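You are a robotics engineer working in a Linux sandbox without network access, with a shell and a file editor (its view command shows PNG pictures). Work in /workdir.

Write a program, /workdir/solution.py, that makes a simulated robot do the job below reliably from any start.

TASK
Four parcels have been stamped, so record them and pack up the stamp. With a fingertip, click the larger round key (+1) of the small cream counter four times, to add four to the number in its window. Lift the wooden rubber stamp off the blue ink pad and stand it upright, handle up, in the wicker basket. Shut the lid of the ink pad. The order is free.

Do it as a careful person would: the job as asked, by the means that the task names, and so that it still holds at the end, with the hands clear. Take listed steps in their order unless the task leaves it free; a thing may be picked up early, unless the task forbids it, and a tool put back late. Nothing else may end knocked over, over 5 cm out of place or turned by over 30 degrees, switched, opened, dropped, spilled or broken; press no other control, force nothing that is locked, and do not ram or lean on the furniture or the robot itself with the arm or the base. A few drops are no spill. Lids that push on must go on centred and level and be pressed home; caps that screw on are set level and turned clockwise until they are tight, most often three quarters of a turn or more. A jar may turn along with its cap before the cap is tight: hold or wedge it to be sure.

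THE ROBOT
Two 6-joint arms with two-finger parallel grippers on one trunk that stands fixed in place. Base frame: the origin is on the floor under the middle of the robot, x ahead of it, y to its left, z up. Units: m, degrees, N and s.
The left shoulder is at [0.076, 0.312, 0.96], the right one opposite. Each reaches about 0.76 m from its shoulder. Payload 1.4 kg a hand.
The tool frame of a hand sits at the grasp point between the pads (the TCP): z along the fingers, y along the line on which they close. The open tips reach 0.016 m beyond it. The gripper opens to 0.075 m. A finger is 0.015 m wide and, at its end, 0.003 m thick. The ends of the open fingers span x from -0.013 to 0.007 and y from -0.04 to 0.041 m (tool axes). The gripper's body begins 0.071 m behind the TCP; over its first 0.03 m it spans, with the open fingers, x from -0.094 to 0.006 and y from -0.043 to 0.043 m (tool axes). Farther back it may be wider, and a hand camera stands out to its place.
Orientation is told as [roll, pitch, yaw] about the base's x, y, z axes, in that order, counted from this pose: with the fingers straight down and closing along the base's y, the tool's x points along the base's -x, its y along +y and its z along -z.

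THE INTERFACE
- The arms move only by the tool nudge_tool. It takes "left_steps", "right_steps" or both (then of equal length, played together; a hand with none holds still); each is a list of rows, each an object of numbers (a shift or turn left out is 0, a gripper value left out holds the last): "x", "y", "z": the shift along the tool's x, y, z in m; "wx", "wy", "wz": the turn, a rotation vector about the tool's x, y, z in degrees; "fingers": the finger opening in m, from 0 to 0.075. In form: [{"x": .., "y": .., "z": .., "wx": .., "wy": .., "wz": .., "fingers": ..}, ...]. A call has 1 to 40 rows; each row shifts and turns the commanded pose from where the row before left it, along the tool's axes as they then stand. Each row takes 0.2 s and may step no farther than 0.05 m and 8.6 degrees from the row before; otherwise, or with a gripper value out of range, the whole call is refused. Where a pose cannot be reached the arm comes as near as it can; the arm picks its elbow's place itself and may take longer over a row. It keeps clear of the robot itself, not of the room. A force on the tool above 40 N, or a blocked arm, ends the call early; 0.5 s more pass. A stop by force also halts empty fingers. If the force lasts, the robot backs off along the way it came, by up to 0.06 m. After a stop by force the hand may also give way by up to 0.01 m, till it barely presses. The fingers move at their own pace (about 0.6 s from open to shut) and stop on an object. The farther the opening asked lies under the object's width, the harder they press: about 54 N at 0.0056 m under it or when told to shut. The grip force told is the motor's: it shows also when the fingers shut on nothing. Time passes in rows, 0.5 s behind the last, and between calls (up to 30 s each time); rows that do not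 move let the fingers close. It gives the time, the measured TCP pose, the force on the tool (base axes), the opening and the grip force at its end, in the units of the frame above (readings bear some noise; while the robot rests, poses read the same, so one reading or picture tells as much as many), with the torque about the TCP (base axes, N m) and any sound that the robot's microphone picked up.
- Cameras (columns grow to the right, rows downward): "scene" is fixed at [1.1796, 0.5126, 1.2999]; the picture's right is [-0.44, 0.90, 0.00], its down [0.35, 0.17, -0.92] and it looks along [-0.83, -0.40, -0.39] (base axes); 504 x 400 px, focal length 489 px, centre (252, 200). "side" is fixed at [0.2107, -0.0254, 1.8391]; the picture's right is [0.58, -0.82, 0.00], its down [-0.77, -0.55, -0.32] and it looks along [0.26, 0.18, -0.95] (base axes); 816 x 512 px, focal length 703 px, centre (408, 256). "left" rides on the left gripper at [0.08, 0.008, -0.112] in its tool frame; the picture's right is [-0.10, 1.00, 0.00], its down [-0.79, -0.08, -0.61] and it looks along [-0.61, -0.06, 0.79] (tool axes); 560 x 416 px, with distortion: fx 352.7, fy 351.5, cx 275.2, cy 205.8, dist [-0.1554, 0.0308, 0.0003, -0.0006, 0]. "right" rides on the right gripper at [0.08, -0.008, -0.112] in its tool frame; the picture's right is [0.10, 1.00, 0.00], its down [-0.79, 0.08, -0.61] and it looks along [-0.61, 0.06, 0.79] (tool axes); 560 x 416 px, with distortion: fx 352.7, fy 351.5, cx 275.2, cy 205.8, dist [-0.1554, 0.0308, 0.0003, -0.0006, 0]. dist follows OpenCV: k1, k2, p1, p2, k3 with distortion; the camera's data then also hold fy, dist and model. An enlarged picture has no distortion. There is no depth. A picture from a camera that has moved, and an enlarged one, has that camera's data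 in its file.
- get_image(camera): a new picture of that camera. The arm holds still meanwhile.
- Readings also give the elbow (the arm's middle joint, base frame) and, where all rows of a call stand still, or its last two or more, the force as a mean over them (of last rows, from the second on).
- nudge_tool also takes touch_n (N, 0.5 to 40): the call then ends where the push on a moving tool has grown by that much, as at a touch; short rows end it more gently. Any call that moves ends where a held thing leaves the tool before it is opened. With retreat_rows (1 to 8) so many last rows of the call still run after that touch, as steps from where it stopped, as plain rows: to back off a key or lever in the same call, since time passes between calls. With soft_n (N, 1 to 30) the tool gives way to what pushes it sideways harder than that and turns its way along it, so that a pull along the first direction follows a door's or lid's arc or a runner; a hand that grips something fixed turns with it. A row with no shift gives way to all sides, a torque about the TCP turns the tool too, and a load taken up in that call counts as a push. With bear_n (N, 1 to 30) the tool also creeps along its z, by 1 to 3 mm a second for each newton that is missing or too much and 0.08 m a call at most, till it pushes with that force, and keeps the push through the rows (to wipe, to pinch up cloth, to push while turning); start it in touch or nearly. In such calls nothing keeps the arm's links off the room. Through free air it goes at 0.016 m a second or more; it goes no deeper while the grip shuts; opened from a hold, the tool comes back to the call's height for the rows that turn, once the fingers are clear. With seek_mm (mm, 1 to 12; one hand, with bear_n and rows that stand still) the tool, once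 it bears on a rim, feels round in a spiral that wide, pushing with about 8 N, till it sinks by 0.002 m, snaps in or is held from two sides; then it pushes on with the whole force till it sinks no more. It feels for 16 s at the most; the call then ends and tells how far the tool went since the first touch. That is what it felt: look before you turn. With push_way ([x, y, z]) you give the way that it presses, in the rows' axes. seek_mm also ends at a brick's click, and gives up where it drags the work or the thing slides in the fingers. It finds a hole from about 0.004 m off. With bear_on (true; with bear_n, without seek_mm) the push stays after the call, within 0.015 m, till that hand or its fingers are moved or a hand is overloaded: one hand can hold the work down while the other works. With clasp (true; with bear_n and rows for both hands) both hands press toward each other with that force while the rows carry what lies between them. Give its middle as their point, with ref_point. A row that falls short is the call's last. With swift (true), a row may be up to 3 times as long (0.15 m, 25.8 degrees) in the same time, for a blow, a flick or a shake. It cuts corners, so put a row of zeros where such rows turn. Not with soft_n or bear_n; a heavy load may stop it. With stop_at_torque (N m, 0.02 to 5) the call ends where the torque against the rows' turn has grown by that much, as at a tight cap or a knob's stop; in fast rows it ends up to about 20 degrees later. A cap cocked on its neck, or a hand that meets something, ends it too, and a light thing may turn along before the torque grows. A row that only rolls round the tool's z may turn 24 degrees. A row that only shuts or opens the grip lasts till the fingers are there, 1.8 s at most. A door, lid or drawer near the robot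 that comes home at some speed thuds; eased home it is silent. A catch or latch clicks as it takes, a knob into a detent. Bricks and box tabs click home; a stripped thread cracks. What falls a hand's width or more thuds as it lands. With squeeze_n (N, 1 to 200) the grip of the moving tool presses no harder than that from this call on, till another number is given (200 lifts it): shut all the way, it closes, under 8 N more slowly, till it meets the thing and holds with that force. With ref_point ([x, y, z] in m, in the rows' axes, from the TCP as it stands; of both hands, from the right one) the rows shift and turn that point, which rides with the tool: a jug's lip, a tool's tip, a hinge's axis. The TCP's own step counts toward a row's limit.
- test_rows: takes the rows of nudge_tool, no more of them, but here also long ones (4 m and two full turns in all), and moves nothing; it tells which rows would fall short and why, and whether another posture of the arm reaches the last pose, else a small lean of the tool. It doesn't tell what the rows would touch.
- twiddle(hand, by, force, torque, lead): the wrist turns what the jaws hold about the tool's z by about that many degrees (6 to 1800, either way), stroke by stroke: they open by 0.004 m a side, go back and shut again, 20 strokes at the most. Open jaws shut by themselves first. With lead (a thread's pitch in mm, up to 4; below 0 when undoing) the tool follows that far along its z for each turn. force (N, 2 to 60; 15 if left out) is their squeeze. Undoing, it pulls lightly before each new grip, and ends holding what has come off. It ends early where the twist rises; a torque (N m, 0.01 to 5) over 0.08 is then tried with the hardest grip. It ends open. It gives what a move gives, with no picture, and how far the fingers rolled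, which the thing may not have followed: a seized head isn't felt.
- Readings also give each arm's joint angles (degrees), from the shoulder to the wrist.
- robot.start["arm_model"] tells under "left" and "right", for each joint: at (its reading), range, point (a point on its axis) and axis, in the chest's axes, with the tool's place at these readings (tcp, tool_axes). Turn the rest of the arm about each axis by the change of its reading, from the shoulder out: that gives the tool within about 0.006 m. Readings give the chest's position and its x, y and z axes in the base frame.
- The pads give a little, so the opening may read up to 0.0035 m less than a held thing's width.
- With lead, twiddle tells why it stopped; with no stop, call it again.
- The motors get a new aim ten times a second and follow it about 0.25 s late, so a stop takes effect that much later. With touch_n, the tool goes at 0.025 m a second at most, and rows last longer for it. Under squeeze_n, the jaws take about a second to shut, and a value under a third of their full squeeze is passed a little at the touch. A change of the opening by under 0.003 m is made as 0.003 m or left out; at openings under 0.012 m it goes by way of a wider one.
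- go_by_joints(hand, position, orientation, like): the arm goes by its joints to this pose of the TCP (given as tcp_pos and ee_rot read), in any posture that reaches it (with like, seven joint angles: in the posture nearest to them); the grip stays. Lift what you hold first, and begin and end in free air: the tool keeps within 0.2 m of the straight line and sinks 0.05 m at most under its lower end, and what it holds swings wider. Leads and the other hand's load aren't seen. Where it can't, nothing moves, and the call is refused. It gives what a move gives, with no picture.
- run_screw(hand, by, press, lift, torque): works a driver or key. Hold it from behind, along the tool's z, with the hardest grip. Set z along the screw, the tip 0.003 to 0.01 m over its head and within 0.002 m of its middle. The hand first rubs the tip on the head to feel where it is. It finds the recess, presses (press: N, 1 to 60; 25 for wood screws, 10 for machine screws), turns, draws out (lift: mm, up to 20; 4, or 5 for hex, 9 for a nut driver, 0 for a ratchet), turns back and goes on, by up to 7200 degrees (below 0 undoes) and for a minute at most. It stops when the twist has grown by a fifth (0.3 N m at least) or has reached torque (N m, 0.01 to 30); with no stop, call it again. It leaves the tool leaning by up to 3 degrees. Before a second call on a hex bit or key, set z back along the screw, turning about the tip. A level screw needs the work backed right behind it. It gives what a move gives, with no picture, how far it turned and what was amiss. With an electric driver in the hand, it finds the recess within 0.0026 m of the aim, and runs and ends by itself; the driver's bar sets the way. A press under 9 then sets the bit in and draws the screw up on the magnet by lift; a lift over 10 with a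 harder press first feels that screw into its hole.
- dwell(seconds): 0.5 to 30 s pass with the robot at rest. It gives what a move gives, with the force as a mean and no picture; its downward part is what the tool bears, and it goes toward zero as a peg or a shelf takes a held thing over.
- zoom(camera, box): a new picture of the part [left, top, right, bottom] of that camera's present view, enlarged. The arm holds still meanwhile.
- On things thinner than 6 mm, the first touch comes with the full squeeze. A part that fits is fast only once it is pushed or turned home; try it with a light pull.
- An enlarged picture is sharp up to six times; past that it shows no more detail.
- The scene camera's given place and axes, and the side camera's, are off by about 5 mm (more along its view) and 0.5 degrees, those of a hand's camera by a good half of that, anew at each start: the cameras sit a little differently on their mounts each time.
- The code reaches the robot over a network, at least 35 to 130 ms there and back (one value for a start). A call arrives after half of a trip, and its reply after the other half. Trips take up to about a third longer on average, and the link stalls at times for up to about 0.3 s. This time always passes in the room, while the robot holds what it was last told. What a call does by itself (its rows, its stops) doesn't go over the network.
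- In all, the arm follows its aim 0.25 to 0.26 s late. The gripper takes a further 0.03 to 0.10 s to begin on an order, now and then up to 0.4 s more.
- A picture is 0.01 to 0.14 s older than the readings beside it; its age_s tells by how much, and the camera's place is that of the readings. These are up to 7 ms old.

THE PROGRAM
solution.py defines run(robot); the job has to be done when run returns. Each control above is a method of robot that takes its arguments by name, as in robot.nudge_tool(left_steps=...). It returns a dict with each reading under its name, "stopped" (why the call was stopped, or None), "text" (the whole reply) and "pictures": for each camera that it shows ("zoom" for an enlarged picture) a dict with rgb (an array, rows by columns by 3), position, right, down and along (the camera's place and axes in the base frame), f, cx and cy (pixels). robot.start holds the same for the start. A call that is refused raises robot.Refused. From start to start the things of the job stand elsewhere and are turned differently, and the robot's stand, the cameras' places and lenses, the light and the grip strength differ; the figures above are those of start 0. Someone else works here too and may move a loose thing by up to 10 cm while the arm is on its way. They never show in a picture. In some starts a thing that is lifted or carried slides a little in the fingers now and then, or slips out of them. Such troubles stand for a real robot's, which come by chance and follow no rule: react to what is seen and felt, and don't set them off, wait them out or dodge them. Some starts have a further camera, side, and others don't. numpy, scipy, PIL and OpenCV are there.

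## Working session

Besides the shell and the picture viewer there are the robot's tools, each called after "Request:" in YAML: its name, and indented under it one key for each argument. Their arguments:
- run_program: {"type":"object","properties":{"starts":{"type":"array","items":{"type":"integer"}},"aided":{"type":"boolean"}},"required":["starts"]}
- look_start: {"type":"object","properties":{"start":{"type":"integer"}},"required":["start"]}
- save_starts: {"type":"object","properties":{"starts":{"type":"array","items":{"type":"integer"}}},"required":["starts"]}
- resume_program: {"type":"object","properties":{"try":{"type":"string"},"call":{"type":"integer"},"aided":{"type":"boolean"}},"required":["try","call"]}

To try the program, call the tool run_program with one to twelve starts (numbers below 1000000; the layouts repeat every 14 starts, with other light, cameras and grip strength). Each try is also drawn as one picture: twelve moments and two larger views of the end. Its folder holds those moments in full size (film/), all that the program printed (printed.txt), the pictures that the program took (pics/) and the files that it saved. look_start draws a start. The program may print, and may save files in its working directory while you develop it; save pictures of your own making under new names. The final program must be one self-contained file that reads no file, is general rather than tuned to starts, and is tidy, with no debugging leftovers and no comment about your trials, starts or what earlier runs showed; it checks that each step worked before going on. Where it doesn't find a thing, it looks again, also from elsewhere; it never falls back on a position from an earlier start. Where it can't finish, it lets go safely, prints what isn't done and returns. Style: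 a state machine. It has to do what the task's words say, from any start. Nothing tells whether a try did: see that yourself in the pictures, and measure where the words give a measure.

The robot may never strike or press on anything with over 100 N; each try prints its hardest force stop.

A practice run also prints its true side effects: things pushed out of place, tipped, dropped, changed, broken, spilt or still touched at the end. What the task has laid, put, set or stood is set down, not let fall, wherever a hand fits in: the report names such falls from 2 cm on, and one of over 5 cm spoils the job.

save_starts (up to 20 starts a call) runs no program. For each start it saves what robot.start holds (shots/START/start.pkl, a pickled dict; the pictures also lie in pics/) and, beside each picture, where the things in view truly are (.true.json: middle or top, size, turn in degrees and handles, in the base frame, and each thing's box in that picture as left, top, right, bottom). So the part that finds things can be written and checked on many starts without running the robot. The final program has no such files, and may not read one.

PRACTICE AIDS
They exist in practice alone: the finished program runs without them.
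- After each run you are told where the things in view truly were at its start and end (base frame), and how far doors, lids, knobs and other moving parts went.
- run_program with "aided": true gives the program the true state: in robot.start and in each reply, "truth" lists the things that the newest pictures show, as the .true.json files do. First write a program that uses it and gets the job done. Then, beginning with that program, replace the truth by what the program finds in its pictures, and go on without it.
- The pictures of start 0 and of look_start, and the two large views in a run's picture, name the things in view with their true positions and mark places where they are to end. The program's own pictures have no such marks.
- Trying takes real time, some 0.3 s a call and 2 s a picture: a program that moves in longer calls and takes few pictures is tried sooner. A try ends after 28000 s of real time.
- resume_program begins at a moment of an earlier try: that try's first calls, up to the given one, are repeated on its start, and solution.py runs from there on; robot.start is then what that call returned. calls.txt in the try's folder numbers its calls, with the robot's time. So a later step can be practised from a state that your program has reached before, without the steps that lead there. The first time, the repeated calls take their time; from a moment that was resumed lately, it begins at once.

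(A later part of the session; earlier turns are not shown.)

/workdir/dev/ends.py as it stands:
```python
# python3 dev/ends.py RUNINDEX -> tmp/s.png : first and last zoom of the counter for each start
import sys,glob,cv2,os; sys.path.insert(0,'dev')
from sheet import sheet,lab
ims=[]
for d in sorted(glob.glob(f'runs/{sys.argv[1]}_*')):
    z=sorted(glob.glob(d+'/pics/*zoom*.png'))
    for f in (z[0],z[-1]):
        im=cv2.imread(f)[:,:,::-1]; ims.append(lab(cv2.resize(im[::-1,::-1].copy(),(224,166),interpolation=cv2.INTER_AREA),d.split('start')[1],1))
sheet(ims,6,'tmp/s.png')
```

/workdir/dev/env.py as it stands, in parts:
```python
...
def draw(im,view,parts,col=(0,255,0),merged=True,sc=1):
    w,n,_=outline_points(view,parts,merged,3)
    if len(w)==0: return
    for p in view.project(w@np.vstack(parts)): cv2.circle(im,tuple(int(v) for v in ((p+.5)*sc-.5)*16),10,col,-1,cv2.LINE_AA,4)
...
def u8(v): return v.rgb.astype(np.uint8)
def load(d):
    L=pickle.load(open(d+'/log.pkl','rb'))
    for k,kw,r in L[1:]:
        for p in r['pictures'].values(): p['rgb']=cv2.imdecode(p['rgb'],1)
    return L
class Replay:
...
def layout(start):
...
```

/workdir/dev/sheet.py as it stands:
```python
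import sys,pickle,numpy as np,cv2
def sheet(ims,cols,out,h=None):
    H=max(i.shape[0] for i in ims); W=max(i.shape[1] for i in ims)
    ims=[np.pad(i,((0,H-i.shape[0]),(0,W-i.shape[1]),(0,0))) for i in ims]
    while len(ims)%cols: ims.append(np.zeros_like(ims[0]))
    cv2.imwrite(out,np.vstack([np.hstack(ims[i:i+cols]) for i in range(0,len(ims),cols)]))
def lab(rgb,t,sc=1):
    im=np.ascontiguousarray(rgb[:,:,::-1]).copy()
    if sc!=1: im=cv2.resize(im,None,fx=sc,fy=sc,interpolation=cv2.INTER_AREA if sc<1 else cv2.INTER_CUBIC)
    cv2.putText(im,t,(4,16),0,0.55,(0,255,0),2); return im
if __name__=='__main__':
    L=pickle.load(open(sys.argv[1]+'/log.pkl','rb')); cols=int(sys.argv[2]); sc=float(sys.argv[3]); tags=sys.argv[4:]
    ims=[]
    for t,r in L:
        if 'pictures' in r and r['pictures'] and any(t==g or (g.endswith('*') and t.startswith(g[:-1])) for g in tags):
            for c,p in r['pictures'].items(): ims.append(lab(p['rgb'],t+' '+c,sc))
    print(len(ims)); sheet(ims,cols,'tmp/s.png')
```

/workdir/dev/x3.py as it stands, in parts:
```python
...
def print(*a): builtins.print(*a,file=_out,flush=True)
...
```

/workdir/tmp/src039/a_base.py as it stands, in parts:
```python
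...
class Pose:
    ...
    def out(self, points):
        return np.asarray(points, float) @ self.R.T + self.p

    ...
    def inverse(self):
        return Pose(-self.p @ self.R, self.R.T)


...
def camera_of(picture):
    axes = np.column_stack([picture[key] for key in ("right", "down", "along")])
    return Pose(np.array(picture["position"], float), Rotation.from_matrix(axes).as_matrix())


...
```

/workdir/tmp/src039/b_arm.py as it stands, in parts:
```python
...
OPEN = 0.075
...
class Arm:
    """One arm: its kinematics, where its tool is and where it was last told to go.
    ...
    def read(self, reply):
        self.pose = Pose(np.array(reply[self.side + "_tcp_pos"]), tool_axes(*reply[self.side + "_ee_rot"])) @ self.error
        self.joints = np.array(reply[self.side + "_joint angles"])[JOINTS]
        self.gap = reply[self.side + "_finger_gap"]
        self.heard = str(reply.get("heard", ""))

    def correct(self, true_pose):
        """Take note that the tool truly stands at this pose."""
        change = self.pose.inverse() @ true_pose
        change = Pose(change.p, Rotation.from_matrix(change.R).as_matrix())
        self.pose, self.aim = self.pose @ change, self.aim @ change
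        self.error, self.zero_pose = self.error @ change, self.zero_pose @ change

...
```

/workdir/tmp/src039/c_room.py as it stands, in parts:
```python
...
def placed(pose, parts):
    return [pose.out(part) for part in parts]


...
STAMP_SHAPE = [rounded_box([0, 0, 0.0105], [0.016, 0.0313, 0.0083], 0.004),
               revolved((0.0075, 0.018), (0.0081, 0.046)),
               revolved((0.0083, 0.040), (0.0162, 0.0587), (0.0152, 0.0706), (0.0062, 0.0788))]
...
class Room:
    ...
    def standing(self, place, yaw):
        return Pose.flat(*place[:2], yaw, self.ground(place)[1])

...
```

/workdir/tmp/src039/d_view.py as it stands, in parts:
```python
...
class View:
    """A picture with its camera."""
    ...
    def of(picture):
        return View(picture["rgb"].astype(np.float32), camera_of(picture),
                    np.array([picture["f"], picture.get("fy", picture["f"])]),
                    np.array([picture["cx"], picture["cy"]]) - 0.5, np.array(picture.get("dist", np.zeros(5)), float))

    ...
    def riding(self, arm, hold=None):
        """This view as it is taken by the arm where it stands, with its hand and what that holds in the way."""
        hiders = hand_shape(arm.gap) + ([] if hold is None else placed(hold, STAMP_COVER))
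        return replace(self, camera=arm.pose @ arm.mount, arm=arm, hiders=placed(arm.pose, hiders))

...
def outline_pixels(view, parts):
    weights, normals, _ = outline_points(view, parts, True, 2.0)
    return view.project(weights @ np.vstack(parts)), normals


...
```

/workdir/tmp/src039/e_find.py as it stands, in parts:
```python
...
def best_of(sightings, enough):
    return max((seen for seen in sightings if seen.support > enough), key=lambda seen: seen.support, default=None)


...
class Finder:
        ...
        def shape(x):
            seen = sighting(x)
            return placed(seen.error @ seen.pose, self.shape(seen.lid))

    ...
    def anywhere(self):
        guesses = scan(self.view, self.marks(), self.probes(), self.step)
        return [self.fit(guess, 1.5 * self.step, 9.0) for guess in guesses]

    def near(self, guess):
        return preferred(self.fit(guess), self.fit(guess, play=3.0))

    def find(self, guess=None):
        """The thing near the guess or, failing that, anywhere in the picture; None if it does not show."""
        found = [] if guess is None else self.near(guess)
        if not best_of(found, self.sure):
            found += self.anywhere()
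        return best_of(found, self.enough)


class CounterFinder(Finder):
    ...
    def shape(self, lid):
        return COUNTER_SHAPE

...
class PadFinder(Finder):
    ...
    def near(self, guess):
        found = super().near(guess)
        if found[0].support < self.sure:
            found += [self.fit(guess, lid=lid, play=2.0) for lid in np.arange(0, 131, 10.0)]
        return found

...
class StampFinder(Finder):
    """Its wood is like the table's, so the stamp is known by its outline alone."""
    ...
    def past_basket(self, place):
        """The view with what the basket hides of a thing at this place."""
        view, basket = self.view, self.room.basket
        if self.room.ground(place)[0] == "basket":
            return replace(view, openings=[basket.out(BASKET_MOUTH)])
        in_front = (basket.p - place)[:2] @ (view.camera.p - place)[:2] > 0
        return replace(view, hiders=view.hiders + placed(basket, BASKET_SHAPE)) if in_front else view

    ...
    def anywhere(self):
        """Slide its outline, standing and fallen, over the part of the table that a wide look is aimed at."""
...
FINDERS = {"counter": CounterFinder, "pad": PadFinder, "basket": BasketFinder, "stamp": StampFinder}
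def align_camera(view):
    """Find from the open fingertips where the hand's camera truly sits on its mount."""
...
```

```bash
cd /workdir && export OMP_NUM_THREADS=1 OPENBLAS_NUM_THREADS=1 && python3 dev/ends.py 039 && cp tmp/s.png tmp/ends039.png; cat runs/039_start540851/calls.txt | cut -c1-170 | head -150
```

```text
1 4.6 s nudge_tool
2 6.4 s nudge_tool
3 10.3 s nudge_tool
4 10.4 s get_image
5 12.3 s nudge_tool
6 12.4 s get_image
7 15.9 s nudge_tool
8 16.0 s get_image
9 17.1 s nudge_tool
10 17.1 s get_image
11 20.7 s nudge_tool
12 20.8 s get_image
13 23.2 s nudge_tool
14 23.3 s get_image
15 25.6 s nudge_tool
16 26.7 s nudge_tool
17 27.7 s nudge_tool
18 28.4 s nudge_tool
19 28.5 s get_image
20 30.0 s nudge_tool
21 30.7 s nudge_tool
22 31.5 s nudge_tool
23 31.5 s get_image
24 34.2 s nudge_tool
25 37.0 s nudge_tool
26 37.1 s get_image
27 41.4 s nudge_tool
28 41.4 s get_image
29 44.5 s nudge_tool
30 45.7 s nudge_tool
31 46.2 s nudge_tool
32 47.7 s dwell
33 49.8 s nudge_tool
34 52.0 s nudge_tool
35 52.0 s get_image
36 55.6 s nudge_tool
37 55.7 s get_image
38 62.2 s nudge_tool
39 62.3 s get_image
40 66.1 s nudge_tool
41 66.2 s get_image
42 71.6 s nudge_tool
43 71.7 s get_image
44 73.6 s dwell
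45 74.4 s nudge_tool
46 76.6 s nudge_tool
47 80.2 s nudge_tool
48 80.3 s get_image
49 83.6 s nudge_tool
50 83.6 s get_image
51 89.3 s nudge_tool
52 89.4 s get_image
53 99.4 s nudge_tool
54 99.5 s get_image
55 108.2 s nudge_tool
56 108.3 s get_image
57 110.2 s dwell
58 111.0 s nudge_tool
59 113.2 s nudge_tool
60 116.6 s nudge_tool
61 116.7 s get_image
62 120.2 s nudge_tool
63 120.2 s get_image
64 125.9 s nudge_tool
65 126.0 s get_image
66 137.2 s nudge_tool
67 137.3 s get_image
68 139.3 s dwell
69 140.2 s nudge_tool
70 143.0 s nudge_tool
71 146.7 s nudge_tool
72 146.7 s get_image
73 149.7 s nudge_tool
74 149.8 s get_image
75 156.0 s nudge_tool
76 156.1 s get_image
77 164.4 s nudge_tool
78 164.5 s get_image
79 170.0 s dwell
80 174.8 s nudge_tool
81 174.9 s get_image
82 178.0 s nudge_tool
83 178.1 s get_image
84 184.8 s nudge_tool
85 184.8 s get_image
86 193.8 s nudge_tool
87 193.9 s get_image
88 195.1 s nudge_tool
89 196.5 s nudge_tool
90 197.3 s nudge_tool
91 198.3 s nudge_tool
92 198.3 s get_image
93 199.9 s nudge_tool
94 202.5 s nudge_tool
95 202.5 s get_image
96 204.6 s nudge_tool
97 205.6 s nudge_tool
98 207.2 s nudge_tool
99 208.3 s nudge_tool
100 210.5 s nudge_tool
101 211.4 s nudge_tool
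102 213.6 s nudge_tool
103 217.7 s nudge_tool
104 217.7 s get_image
105 220.9 s nudge_tool
106 220.9 s get_image
107 226.9 s nudge_tool
108 227.0 s get_image
109 235.5 s nudge_tool
110 235.5 s get_image
111 236.8 s nudge_tool
112 237.6 s nudge_tool
113 239.5 s nudge_tool
114 240.2 s nudge_tool
115 240.3 s get_image
116 242.0 s nudge_tool
117 244.6 s nudge_tool
118 244.6 s get_image
119 253.8 s nudge_tool
120 256.1 s nudge_tool
121 257.1 s nudge_tool
122 257.9 s nudge_tool
123 260.0 s nudge_tool
124 261.2 s nudge_tool
125 262.1 s nudge_tool
126 264.4 s nudge_tool
127 270.2 s nudge_tool
128 270.3 s get_image
129 273.5 s nudge_tool
130 273.6 s get_image
131 275.6 s nudge_tool
132 275.6 s get_image
133 277.8 s nudge_tool
134 278.5 s nudge_tool
135 279.3 s nudge_tool
136 280.1 s nudge_tool
137 281.0 s nudge_tool
138 281.1 s get_image
139 283.6 s nudge_tool
140 286.4 s nudge_tool
141 286.4 s get_image
142 290.2 s nudge_tool
143 290.3 s get_image
144 292.7 s nudge_tool
145 293.9 s nudge_tool
146 295.3 s nudge_tool
147 296.4 s nudge_tool
148 297.6 s nudge_tool
149 298.8 s nudge_tool
150 299.7 s nudge_tool
```

View /workdir/runs/039_start540851/film.png

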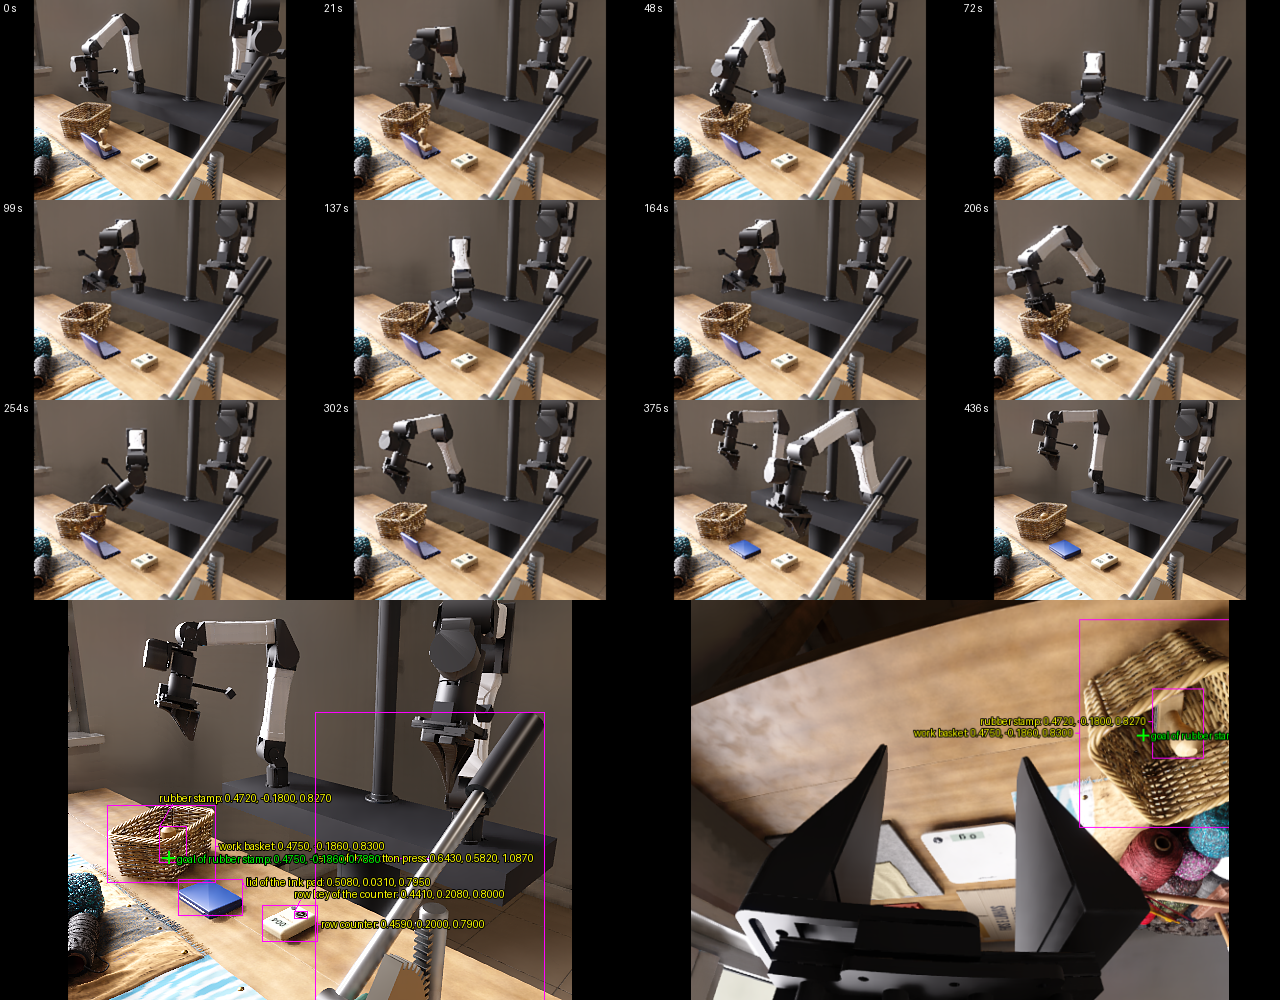

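View /workdir/tmp/ends039.png

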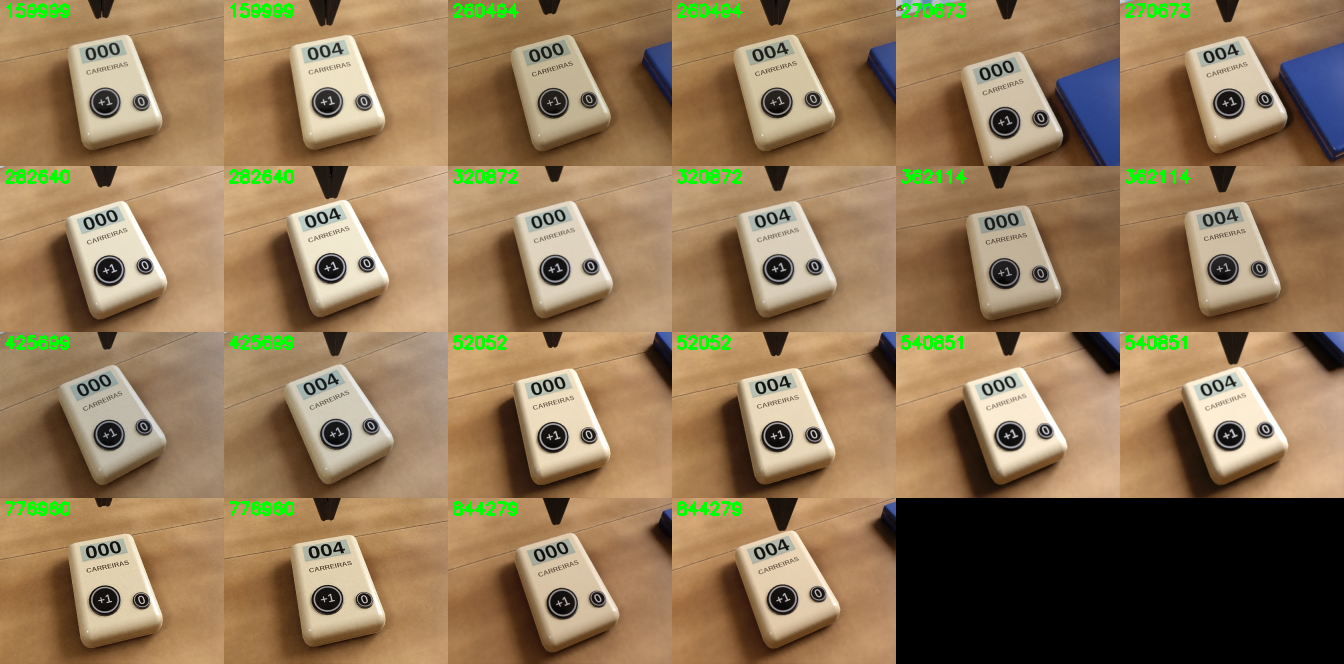

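```bash
cd /workdir && ls runs/039_start540851/pics | head -100; cat dev/ends.py; cat dev/pics.py
```

```text
000_left.json
000_left.png
000_right.json
000_right.png
000_scene.json
000_scene.png
000_side.json
000_side.png
005_right.json
005_right.png
008_right.json
008_right.png
010_right.json
010_right.png
012_right.json
012_right.png
015_right.json
015_right.png
017_right.json
017_right.png
023_right.json
023_right.png
027_right.json
027_right.png
031_right.json
031_right.png
034_right.json
034_right.png
042_right.json
042_right.png
045_right.json
045_right.png
048_right.json
048_right.png
050_right.json
050_right.png
053_right.json
053_right.png
059_right.json
059_right.png
061_right.json
061_right.png
064_right.json
064_right.png
067_right.json
067_right.png
070_right.json
070_right.png
076_right.json
076_right.png
078_right.json
078_right.png
081_right.json
081_right.png
084_right.json
084_right.png
090_right.json
090_right.png
092_right.json
092_right.png
095_right.json
095_right.png
098_right.json
098_right.png
102_right.json
102_right.png
104_right.json
104_right.png
107_right.json
107_right.png
109_right.json
109_right.png
115_right.json
115_right.png
118_right.json
118_right.png
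129_right.json
129_right.png
131_right.json
131_right.png
133_right.json
133_right.png
136_right.json
136_right.png
141_right.json
141_right.png
144_right.json
144_right.png
156_right.json
156_right.png
158_right.json
158_right.png
160_right.json
160_right.png
166_right.json
166_right.png
170_right.json
170_right.png
172_right.json
172_right.png
# python3 dev/ends.py RUNINDEX -> tmp/s.png : first and last zoom of the counter for each start
import sys,glob,cv2,os; sys.path.insert(0,'dev')
from sheet import sheet,lab
ims=[]
for d in sorted(glob.glob(f'runs/{sys.argv[1]}_*')):
    z=sorted(glob.glob(d+'/pics/*zoom*.png'))
    for f in (z[0],z[-1]):
        im=cv2.imread(f)[:,:,::-1]; ims.append(lab(cv2.resize(im[::-1,::-1].copy(),(224,166),interpolation=cv2.INTER_AREA),d.split('start')[1],1))
sheet(ims,6,'tmp/s.png')
# python3 dev/pics.py SCALE COLS run:call,call ...
exec(open('dev/env.py').read())
ims=[]
for a in sys.argv[3:]:
    d,cs=a.split(':'); L=load('runs/'+d)
    for i in map(int,cs.split(',')):
        for c,p in L[i][2]['pictures'].items(): ims.append(lab(p['rgb'],f'{d[4:]} {i}',float(sys.argv[1])*560/p['rgb'].shape[1]))
sheet(ims,int(sys.argv[2]),'tmp/s.png')
```

```bash
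cd /workdir && cat > dev/raw.py <<'E'
# python3 dev/raw.py SCALE COLS rundir n,n,n  (numbers of the files in pics/)
import sys,glob,cv2; sys.path.insert(0,'dev')
from sheet import sheet,lab
ims=[]
for n in sys.argv[4].split(','):
    for f in sorted(glob.glob(f'runs/{sys.argv[3]}/pics/{int(n):03d}_*.png')):
        im=cv2.imread(f)[:,:,::-1].copy(); ims.append(lab(im,n,float(sys.argv[1])*560/im.shape[1]))
sheet(ims,int(sys.argv[2]),'tmp/s.png')
E
python3 dev/raw.py .62 4 039_start540851 34,42,45,50,53,64,67,70,81,84,95,98,107,109,115,118,133,136,141,144
```

```text
(no output)
```

View /workdir/tmp/s.png

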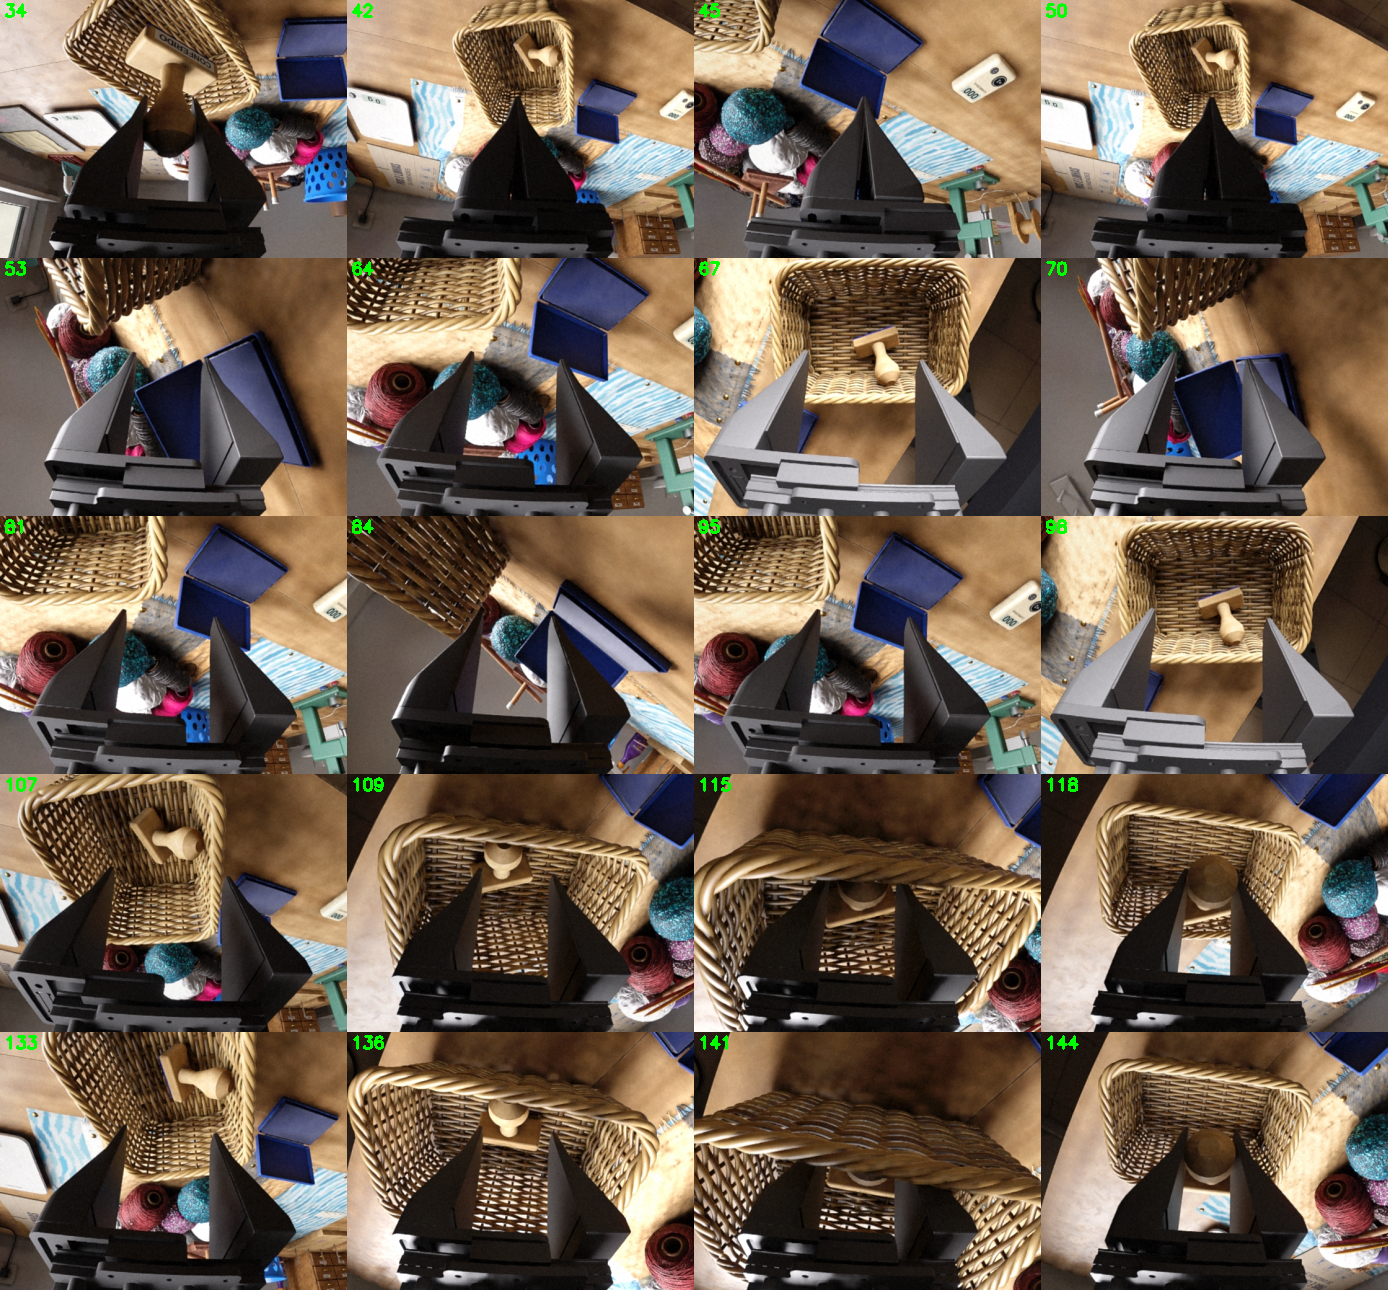

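```bash
cd /workdir && cat dev/resume_mode.py dev/trailer.py dev/env.py dev/ed.py; ls dev; cat runs/039_start540851/pics/045_right.json
```

```text
# ---- dev: begin after a slip of an earlier try
_AM = {'left': {'at': [26.28, 8.43, 0.0, 84.7, 86.67, 89.57, 26.3], 'range': [[-148.0, 173.0], [-88.0, 118.0], [0.0, 0.0], [2.0, 175.0], [-88.0, 88.0], [2.0, 178.0], [-118.0, 118.0]], 'point': [[0.06, 0.3, -0.0409], [0.0779, 0.2911, 0.0], [0.0779, 0.2911, 0.0], [0.1126, 0.274, 0.2611], [0.3349, 0.1642, 0.3077], [0.3705, 0.1466, 0.2338], [0.3351, 0.1638, 0.1984]], 'axis': [[0.0, 0.0, -1.0], [0.4428, 0.8966, 0.0], [0.0, 0.0, 0.0], [0.4428, 0.8966, 0.0], [0.4428, 0.8966, 0.0], [0.8966, -0.4428, 0.0036], [0.0002, 0.0084, 1.0]], 'slides': [False, False, False, False, False, False, False], 'tcp': [0.2911, 0.1627, 0.0674], 'tool_axes': [[-1.0, -0.0003, 0.0002], [-0.0003, 1.0, -0.0084], [-0.0002, -0.0084, -1.0]]}, 'right': {'at': [38.3, 5.31, 0.0, 88.31, 86.36, 89.3, 37.95], 'range': [[-148.0, 173.0], [-88.0, 118.0], [0.0, 0.0], [2.0, 175.0], [-88.0, 88.0], [2.0, 178.0], [-118.0, 118.0]], 'point': [[0.06, -0.3, -0.0409], [0.0757, -0.2876, 0.0], [0.0757, -0.2876, 0.0], [0.0949, -0.2724, 0.2629], [0.2897, -0.1185, 0.3073], [0.3208, -0.0941, 0.2333], [0.2895, -0.1182, 0.198]], 'axis': [[0.0, 0.0, 1.0], [-0.6198, 0.7848, 0.0], [0.0, 0.0, 0.0], [-0.6198, 0.7848, 0.0], [-0.6198, 0.7848, 0.0], [-0.7848, -0.6198, -0.0004], [-0.0072, 0.0098, -0.9999]], 'slides': [False, False, False, False, False, False, False], 'tcp': [0.2446, -0.1172, 0.0673], 'tool_axes': [[-1.0, -0.0061, 0.0072], [-0.006, 0.9999, 0.0098], [-0.0072, 0.0098, -0.9999]]}}
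_run1 = run
def run(robot):
    s = robot.start; N('keys', list(s), list(s.get('pictures', {})))
    s.setdefault('arm_model', _AM); s.setdefault('pictures', {})
    for c in ('scene', 'left', 'right'):
        if c not in s['pictures']: s['pictures'][c] = robot.get_image(camera=c)['pictures'][c]
    _run1(robot)
_sv = Job.survey
def _survey(s):
    s.arm = s.arms[1]; s.slipped = True
    s.arm.follow([s.raised(s.arm.aim)]); p = s.arm.pose
    r = _sv(s); s.room.stamp = Pose.flat(p.p[0], p.p[1], -40, TABLE + .008); return r
Job.survey = _survey


# ======== dev trailer
import pickle as _pk, time as _time, traceback as _tb
_notes = open('notes.txt', 'w'); _LOG = []
np.set_printoptions(precision=1, suppress=True, linewidth=200)
def N(*a): print(*a, file=_notes, flush=True)
class _Proxy:
    def __init__(s, r): s._r = r; s.start = r.start; s.Refused = r.Refused; s.n = 0; s.T = {}; s.t = 0; s._truth(r.start); _LOG.append(('start', {}, r.start))
    def _truth(s, r):
        for o in r.get('truth', []) or []:
            if 'centre' in o and o['name'] in ('row key of the counter', 'ink pad', 'rubber stamp', 'work basket', 'lid of the ink pad'):
                old = s.T.get(o['name'])
                if old and (np.linalg.norm(np.subtract(o['centre'], old['centre'])) > .003 or abs(o.get('tilt', 0) - old.get('tilt', 0)) > 2): N('   TRUE', o['name'], o['centre'], o.get('yaw'), o.get('tilt'), o.get('now', ''))
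                s.T[o['name']] = o
        r['T'] = dict(s.T)
    def __getattr__(s, k):
        def call(**kw):
            r = getattr(s._r, k)(**kw); s.n += 1; s._truth(r); s.t = r.get('t', s.t)
            r2 = dict(r); r2['pictures'] = {c: dict(p, rgb=cv2.imencode('.png', p['rgb'])[1]) for c, p in (r.get('pictures') or {}).items()}
            _LOG.append((k, kw, r2))
            if r.get('stopped'): N('   STOP', s.n, r['stopped'])
            if r.get('heard'): N('   heard', s.n, r['heard'])
            return r
        return call
def _wrap(cls, name, after):
    f = getattr(cls, name)
    def g(s, *a, **k):
        r = f(s, *a, **k); after(s, r, *a, **k); return r
    setattr(cls, name, g)
_P = [None]
def _err(arm): return 'err %s %s' % ((arm.error.out(WRIST) - WRIST) * 1000, Rotation.from_matrix(arm.error.R).as_rotvec(degrees=True))
def _note(s, r, name, seen):
    if not seen: N(' ', _P[0].n, name, 'NOT SEEN', _sup[-6:])
    else: N(' ', _P[0].n, s.arm.side[0], name, 'sup %.2f' % seen.support, seen.pose.p * 1000, 'yaw %.0f' % seen.pose.yaw, 'tilt %.0f' % seen.pose.tilt if name == 'stamp' else '', 'lid %.1f' % seen.lid if name == 'pad' else '', _err(s.arm), 'tip-key %s' % ((s.arm.pose.out(TIP) - seen.pose.out(KEY)) * 1000) if name == 'counter' else 'grip-knob %s' % ((GRIP - s.arm.pose.into(seen.pose.out(KNOB))) * 1000) if name == 'stamp' else '')
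    _sup.clear()
_sup = []
_wrap(Job, 'note', _note)
_wrap(Finder, 'fit', lambda s, r, *a, **k: _sup.append(round(float(r.support), 2)))
_wrap(Job, 'check_hold', lambda s, r, v: N(' ', _P[0].n, 'hold knob', s.hold.out(KNOB) * 1000, 'axis', s.hold.R[:, 2] * 57.3, 'gap', s.arm.gap, 'sups', _sup[-3:]))
_wrap(StampFinder, 'in_hand', lambda s, r, h: N('   in_hand failed') if r is h else N('   in_hand moved %.1f mm %.1f deg' % (1000 * np.linalg.norm(r.out(KNOB) - h.out(KNOB)), r.angle_to(h))))
_wrap(Job, 'glance', lambda s, r, p: N('  glance', *[(n, (getattr(s.room, n).p[:2] * 1000).round().tolist(), round(getattr(s.room, n).yaw)) for n in ('counter', 'pad', 'basket') if getattr(s.room, n)]))
def _state(name):
    f = getattr(Job, name)
    def g(s):
        N(name.upper(), 'call', _P[0].n, 't', _P[0].t, 'cpu %.1f' % _time.process_time())
        try: return f(s)
        except Trouble as e: N('  TROUBLE', e, _sup[-4:]); raise
    setattr(Job, name, g)
for _s in State:
    if hasattr(Job, _s.name.lower()): _state(_s.name.lower())
_run = run
def run(robot):
    _P[0] = _Proxy(robot)
    try: _run(_P[0])
    except Exception: N(_tb.format_exc()); print('CRASH', _tb.format_exc()[-300:])
    finally:
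        N('END call', _P[0].n, 't', _P[0].t, 'cpu %.1f' % _time.process_time()); _pk.dump(_LOG, open('log.pkl', 'wb'))
_rn = read_number
def read_number(view, counter):
    n = _rn(view, counter); N('   NUMBER', n); return n
_wrap(Job, 'plan_in_basket', lambda s, r: N('   spot', s.room.basket.into((r @ s.hold).p) * 1000, 'yaw %.0f' % (r @ s.hold).yaw, 'space %.0f' % (1000 * s.room.clearance([r], hand_balls(GRIP_OPENING), ['stamp'])[0])))
_pl = plan_lid
def plan_lid(arms, room):
    r = _pl(arms, room); N('   plan', r[0].side, np.array(r[1]) * [1, 1, 1000]); return r
import sys,glob,time,json,pickle,os; sys.path.insert(0,'dev')
for f in sorted(glob.glob('src/*.py')): exec(compile(open(f).read(),f,'exec'))
from sheet import sheet,lab
from multiprocessing import Pool
cv2.setNumThreads(1)
np.set_printoptions(precision=2,suppress=True,linewidth=170)
def draw(im,view,parts,col=(0,255,0),merged=True,sc=1):
    w,n,_=outline_points(view,parts,merged,3)
    if len(w)==0: return
    for p in view.project(w@np.vstack(parts)): cv2.circle(im,tuple(int(v) for v in ((p+.5)*sc-.5)*16),10,col,-1,cv2.LINE_AA,4)
def truth(r):
    T=r['T']; o=T['ink pad']; pad=Pose.flat(*o['centre'][:2],o['yaw']+90)
    o=T['rubber stamp']; st=Pose.flat(*o['centre'][:2],o['yaw']+90,o['centre'][2]-.039)
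    o=T['work basket']; b=Pose.flat(*o['centre'][:2],o['yaw'])
    k=T['row key of the counter']['centre']; c=Pose.flat(k[0]+.018,k[1]-.008,0)
    return Room(c,pad,T['lid of the ink pad']['now'],st,b)
SHOTS=sorted(glob.glob('shots/*'),key=lambda d:int(d.split('/')[1]))
def shot(d):
    s=pickle.load(open(d+'/start.pkl','rb')); T={}
    for f in glob.glob(d+'/pics/*.true.json'):
        for o in json.load(open(f))['things']:
            if 'centre' in o: T[o['name']]=o
    s['T']=T; return s
def u8(v): return v.rgb.astype(np.uint8)
def load(d):
    L=pickle.load(open(d+'/log.pkl','rb'))
    for k,kw,r in L[1:]:
        for p in r['pictures'].values(): p['rgb']=cv2.imdecode(p['rgb'],1)
    return L
class Replay:
    class Refused(Exception): pass
    def __init__(s,L): s.L=L; s.start=L[0][2]; s.n=0
    def __getattr__(s,k):
        def call(**kw):
            s.n+=1; return s.L[s.n][2]
        return call
_LAY={}
def layout(start):
    k=start%14
    if k not in _LAY:
        T={}
        for d in SHOTS:
            if int(d.split('/')[1])%14==k:
                for f in glob.glob(d+'/pics/*.true.json'):
                    for o in json.load(open(f))['things']:
                        if 'centre' in o: T[o['name']]=o
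        _LAY[k]=truth({'T':T})
    return replace(_LAY[k])
def startof(d): return int(d.rstrip('/').split('start')[-1])
def handviews(d):
    """(call, view) for all plain hand pictures of a run, with uncorrected arms"""
    L=load(d); rb=Replay(L); arms={s:Arm(rb,s) for s in ('left','right')}; out=[]
    for i,(k,kw,r) in enumerate(L[1:],1):
        if 'left_tcp_pos' in r:
            for a in arms.values(): a.read(r)
        if k=='get_image' and kw['camera'] in arms:
            import copy
            a=arms[kw['camera']]; p=r['pictures'][a.side]; a.pose=camera_of(p)@a.given_mount.inverse()
            v=View.of(p).riding(a)
            if a.gap>OPEN-.001 and a.mount_support<.85: align_camera(v)
            out.append((i,v.riding(copy.copy(a))))
    return out
def true_stamp(o):
    c=np.array(o['centre']); a=unit(np.array(o['handles'][0])-c); t=np.radians(o.get('tilt',0))
    h=unit(a*[1,1,0]) if t>.1 else a*0; a=h*np.sin(t)+UP*np.cos(t)
    y=np.array([np.cos(np.radians(o['yaw'])),np.sin(np.radians(o['yaw'])),0]); y=unit(y-(y@a)*a)
    R=np.column_stack([np.cross(y,a),y,a]); return Pose(c-.039*a,R)
def wrap(d,p=360.): return (d+p/2)%p-p/2
def sub(f,a,b,n=1):
    f='src/'+[g for g in __import__('os').listdir('src') if g.startswith(f)][0]
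    s=open(f).read(); assert s.count(a)>=1,(f,a); assert n!=1 or s.count(a)==1,(f,a,s.count(a)); open(f,'w').write(s.replace(a,b))
def between(f,a,b,new):
    f='src/'+[g for g in __import__('os').listdir('src') if g.startswith(f)][0]
    s=open(f).read(); i=s.index(a); j=s.index(b,i); open(f,'w').write(s[:i]+new+s[j:])
a1.py
a2.py
a3.py
b1.py
b2.py
brief.sh
bundle.py
c1.py
c2.py
c3.py
c4.py
c5.py
c6.py
calls.py
d1.py
d2.py
data.py
digits_mode.py
drift_mode.py
drop_mode.py
ed.py
ends.py
env.py
f1.py
fall.sh
fall1_mode.py
fall_mode.py
g1.py
g2.py
geo.py
h1.py
h2.py
h3.py
inject.py
kin.py
l1.py
l10.py
l11.py
l12.py
l2.py
l3.py
l4.py
l5.py
l6.py
l7.py
l8.py
l9.py
lid_mode.py
lint.py
moved_mode.py
o1.py
p1.py
pics.py
pr.py
press_mode.py
q1.py
q10.py
q11.py
q12.py
q2.py
q3.py
q4.py
q5.py
q6.py
q7.py
q8.py
q9.py
r1.py
r2.py
r3.py
r4.py
r5.py
r6.py
r7.py
r8.py
raw.py
resume_mode.py
s1.py
s2.py
s3.py
s4.py
s5.py
s6.py
s7.py
sheet.py
spy_mode.py
stamp_mode.py
swing_mode.py
table_mode.py
trailer.py
v1.py
v2.py
v3.py
w1.py
w2.py
w3.py
x1.py
x2.py
x3.py
xlib.py
{"position": [0.3834, -0.0703, 1.0228], "right": [-0.6657, 0.7433, -0.0662], "down": [0.3699, 0.4057, 0.8358], "along": [0.6481, 0.5318, -0.545], "f": 352.7, "cx": 275.2, "cy": 205.8, "fy": 351.5, "dist": [-0.1554, 0.0308, 0.0003, -0.0006, 0], "model": "radial", "age_s": 0.036}
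```

```bash
cd /workdir && cat src/*.py dev/trailer.py > solution.py
```

```text
(no output)
```

Request:
run_program:
  starts: [540851]
  aided: true

```text
start 540851: the program ran to its end; ended at 172 s after 114 calls; force stops 0; side effects: none; picture: runs/040_start540851/film.png
truly, at the start (base frame, m): row key of the counter middle [0.442, 0.208, 0.8], slid to -0.0 (shut 0.0, open 0.002); rubber stamp middle [0.509, 0.03, 0.831], turned -90.0 degrees; work basket top [0.462, -0.176, 0.788], turned -152.0 degrees; lid of the ink pad middle [0.56, 0.03, 0.822], turned to 105.1 degrees (shut 0.0, open 180.0); work basket middle [0.462, -0.176, 0.83], turned -152.0 degrees; ink pad middle [0.509, 0.03, 0.786], turned -90.0 degrees; zero key of the counter middle [0.436, 0.184, 0.8], slid to -0.0 (shut 0.0, open 0.002); lever of the button press middle [0.643, 0.582, 1.087], turned to -0.0 degrees (shut 0.0, open 62.0); row counter middle [0.46, 0.2, 0.79], turned -90.0 degrees
truly, at the end (base frame, m): row key of the counter middle [0.441, 0.208, 0.8], slid to -0.0 (shut 0.0, open 0.002); rubber stamp middle [0.454, -0.185, 0.827], turned -139.0 degrees; work basket top [0.462, -0.176, 0.788], turned -152.0 degrees; lid of the ink pad middle [0.509, 0.03, 0.795], turned to -0.0 degrees (shut 0.0, open 180.0); zero key of the counter middle [0.435, 0.184, 0.8], slid to -0.0 (shut 0.0, open 0.002); work basket middle [0.462, -0.176, 0.83], turned -152.0 degrees; row counter middle [0.459, 0.2, 0.79], turned -90.0 degrees; lever of the button press middle [0.643, 0.582, 1.087], turned to -0.0 degrees (shut 0.0, open 62.0)
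truly, parts that move: row key of the counter slides from 0 (shut) to 2 (open) mm: -0 at the start, -0 to 1.1 on the way, -0 at the end; lid of the ink pad turns from 0 (shut) to 180 (open) degrees: 105.1 at the start, -0 to 105.1 on the way, -0 at the end; zero key of the counter slides from 0 (shut) to 2 (open) mm: -0 at the start, -0 to -0 on the way, -0 at the end; lever of the button press turns from 0 (shut) to 62 (open) degrees: -0 at the start, -0 to -0 on the way, -0 at the end; kitchen scale tare button slides from 0 (shut) to 2 (open) mm: -0 at the start, -0 to -0 on the way, -0 at the end
Done.
```

```bash
cd /workdir && cat > dev/y1.py <<'E'
exec(open('dev/env.py').read())
L=load('runs/040_start540851'); rb=Replay(L); arm=Arm(rb,'right')
def view(n,gap):
    b=f'runs/039_start540851/pics/{n:03d}_right'
    p=json.load(open(b+'.json')); p['rgb']=cv2.imread(b+'.png')[:,:,::-1].copy()
    arm.gap=gap; arm.pose=camera_of(p)@arm.given_mount.inverse()@arm.error
    return View.of(p).riding(arm)
align_camera(view(5,OPEN))
room=layout(540851); room.stamp=room.standing(room.basket.p,0)
def note(name,seen):
    setattr(room,name,seen.pose); room.lid=seen.lid
    if name!='basket': arm.correct(seen.error.inverse()@arm.pose)
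ims=[]
def show(n,v,found):
    im=u8(v).copy()
    for s,c in zip(sorted(found,key=lambda s:-s.support)[:2],((0,255,0),(255,0,0))):
        f=StampFinder(v,room); pv=f.past_basket(s.pose.out(f.middle)); parts=placed(s.error@s.pose,STAMP_SHAPE)
        print(n,'sup %.2f'%s.support,s.pose.p*1000,'tilt %.0f'%s.pose.tilt,'px',len(outline_pixels(pv,parts)[0]),'of',len(outline_pixels(replace(v,hiders=[]),parts)[0]))
        draw(im,pv,parts,c)
    ims.append(lab(im,str(n),1))
for n,gap,name in ((42,0,'basket'),(45,0,'pad'),(48,0,None),(50,0,'basket'),(61,.046,'pad'),(64,.058,None),(67,OPEN,'basket'),(78,.046,'pad'),(81,.058,None)):
    v=view(n,gap)
    if name:
        s=FINDERS[name](v,room).find(getattr(room,name))
        if s: note(name,s)
        print(n,name,s and s.support)
    v=v.riding(arm); f=StampFinder(v,room); found=f.near(room.stamp)
    if not best_of(found,f.sure): found+=f.anywhere()
    show(n,v,found); s=best_of(found,f.enough)
    if s and n not in (42,50,): note('stamp',s)
sheet(ims,3,'tmp/s.png')
E
export OMP_NUM_THREADS=1 OPENBLAS_NUM_THREADS=1; python3 dev/y1.py
```

```text
42 basket 0.91608846
42 sup 0.68 [ 453.51 -159.57  798.6 ] tilt 46 px 114 of 114
42 sup 0.66 [ 460.52 -102.01  816.32] tilt 71 px 101 of 101
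45 pad 0.9946395754814148
45 sup 0.75 [594.4  -38.09 790.21] tilt 64 px 56 of 147
45 sup 0.75 [590.85 -38.93 792.16] tilt 68 px 56 of 159
48 sup 0.47 [649.26 120.43 791.21] tilt 48 px 106 of 106
48 sup 0.38 [641.68 122.27 780.  ] tilt 0 px 110 of 124
50 basket 0.9437187
50 sup 0.75 [ 459.79 -159.34  798.8 ] tilt 48 px 114 of 114
50 sup 0.69 [ 454.64 -161.5   798.49] tilt 46 px 114 of 114
61 pad 0.9837847948074341
61 sup 0.57 [600.11 -36.49 790.15] tilt 64 px 77 of 140
61 sup 0.55 [584.61 -31.34 791.21] tilt 62 px 86 of 145
64 sup 0.48 [754.21 130.05 812.05] tilt 94 px 85 of 85
64 sup 0.46 [542.2  -49.29 807.16] tilt 70 px 0 of 126
67 basket 0.76566285
67 sup 0.76 [572.09 -41.1  791.35] tilt 62 px 43 of 151
78 pad 0.9848778247833252
78 sup 0.45 [575.   -41.56 793.98] tilt 63 px 100 of 143
78 sup 0.45 [609.77 165.6  800.48] tilt 94 px 120 of 120
81 sup 0.65 [540.74 -51.9  808.34] tilt 72 px 58 of 169
81 sup 0.64 [552.47 -47.64 812.71] tilt 95 px 68 of 184
```

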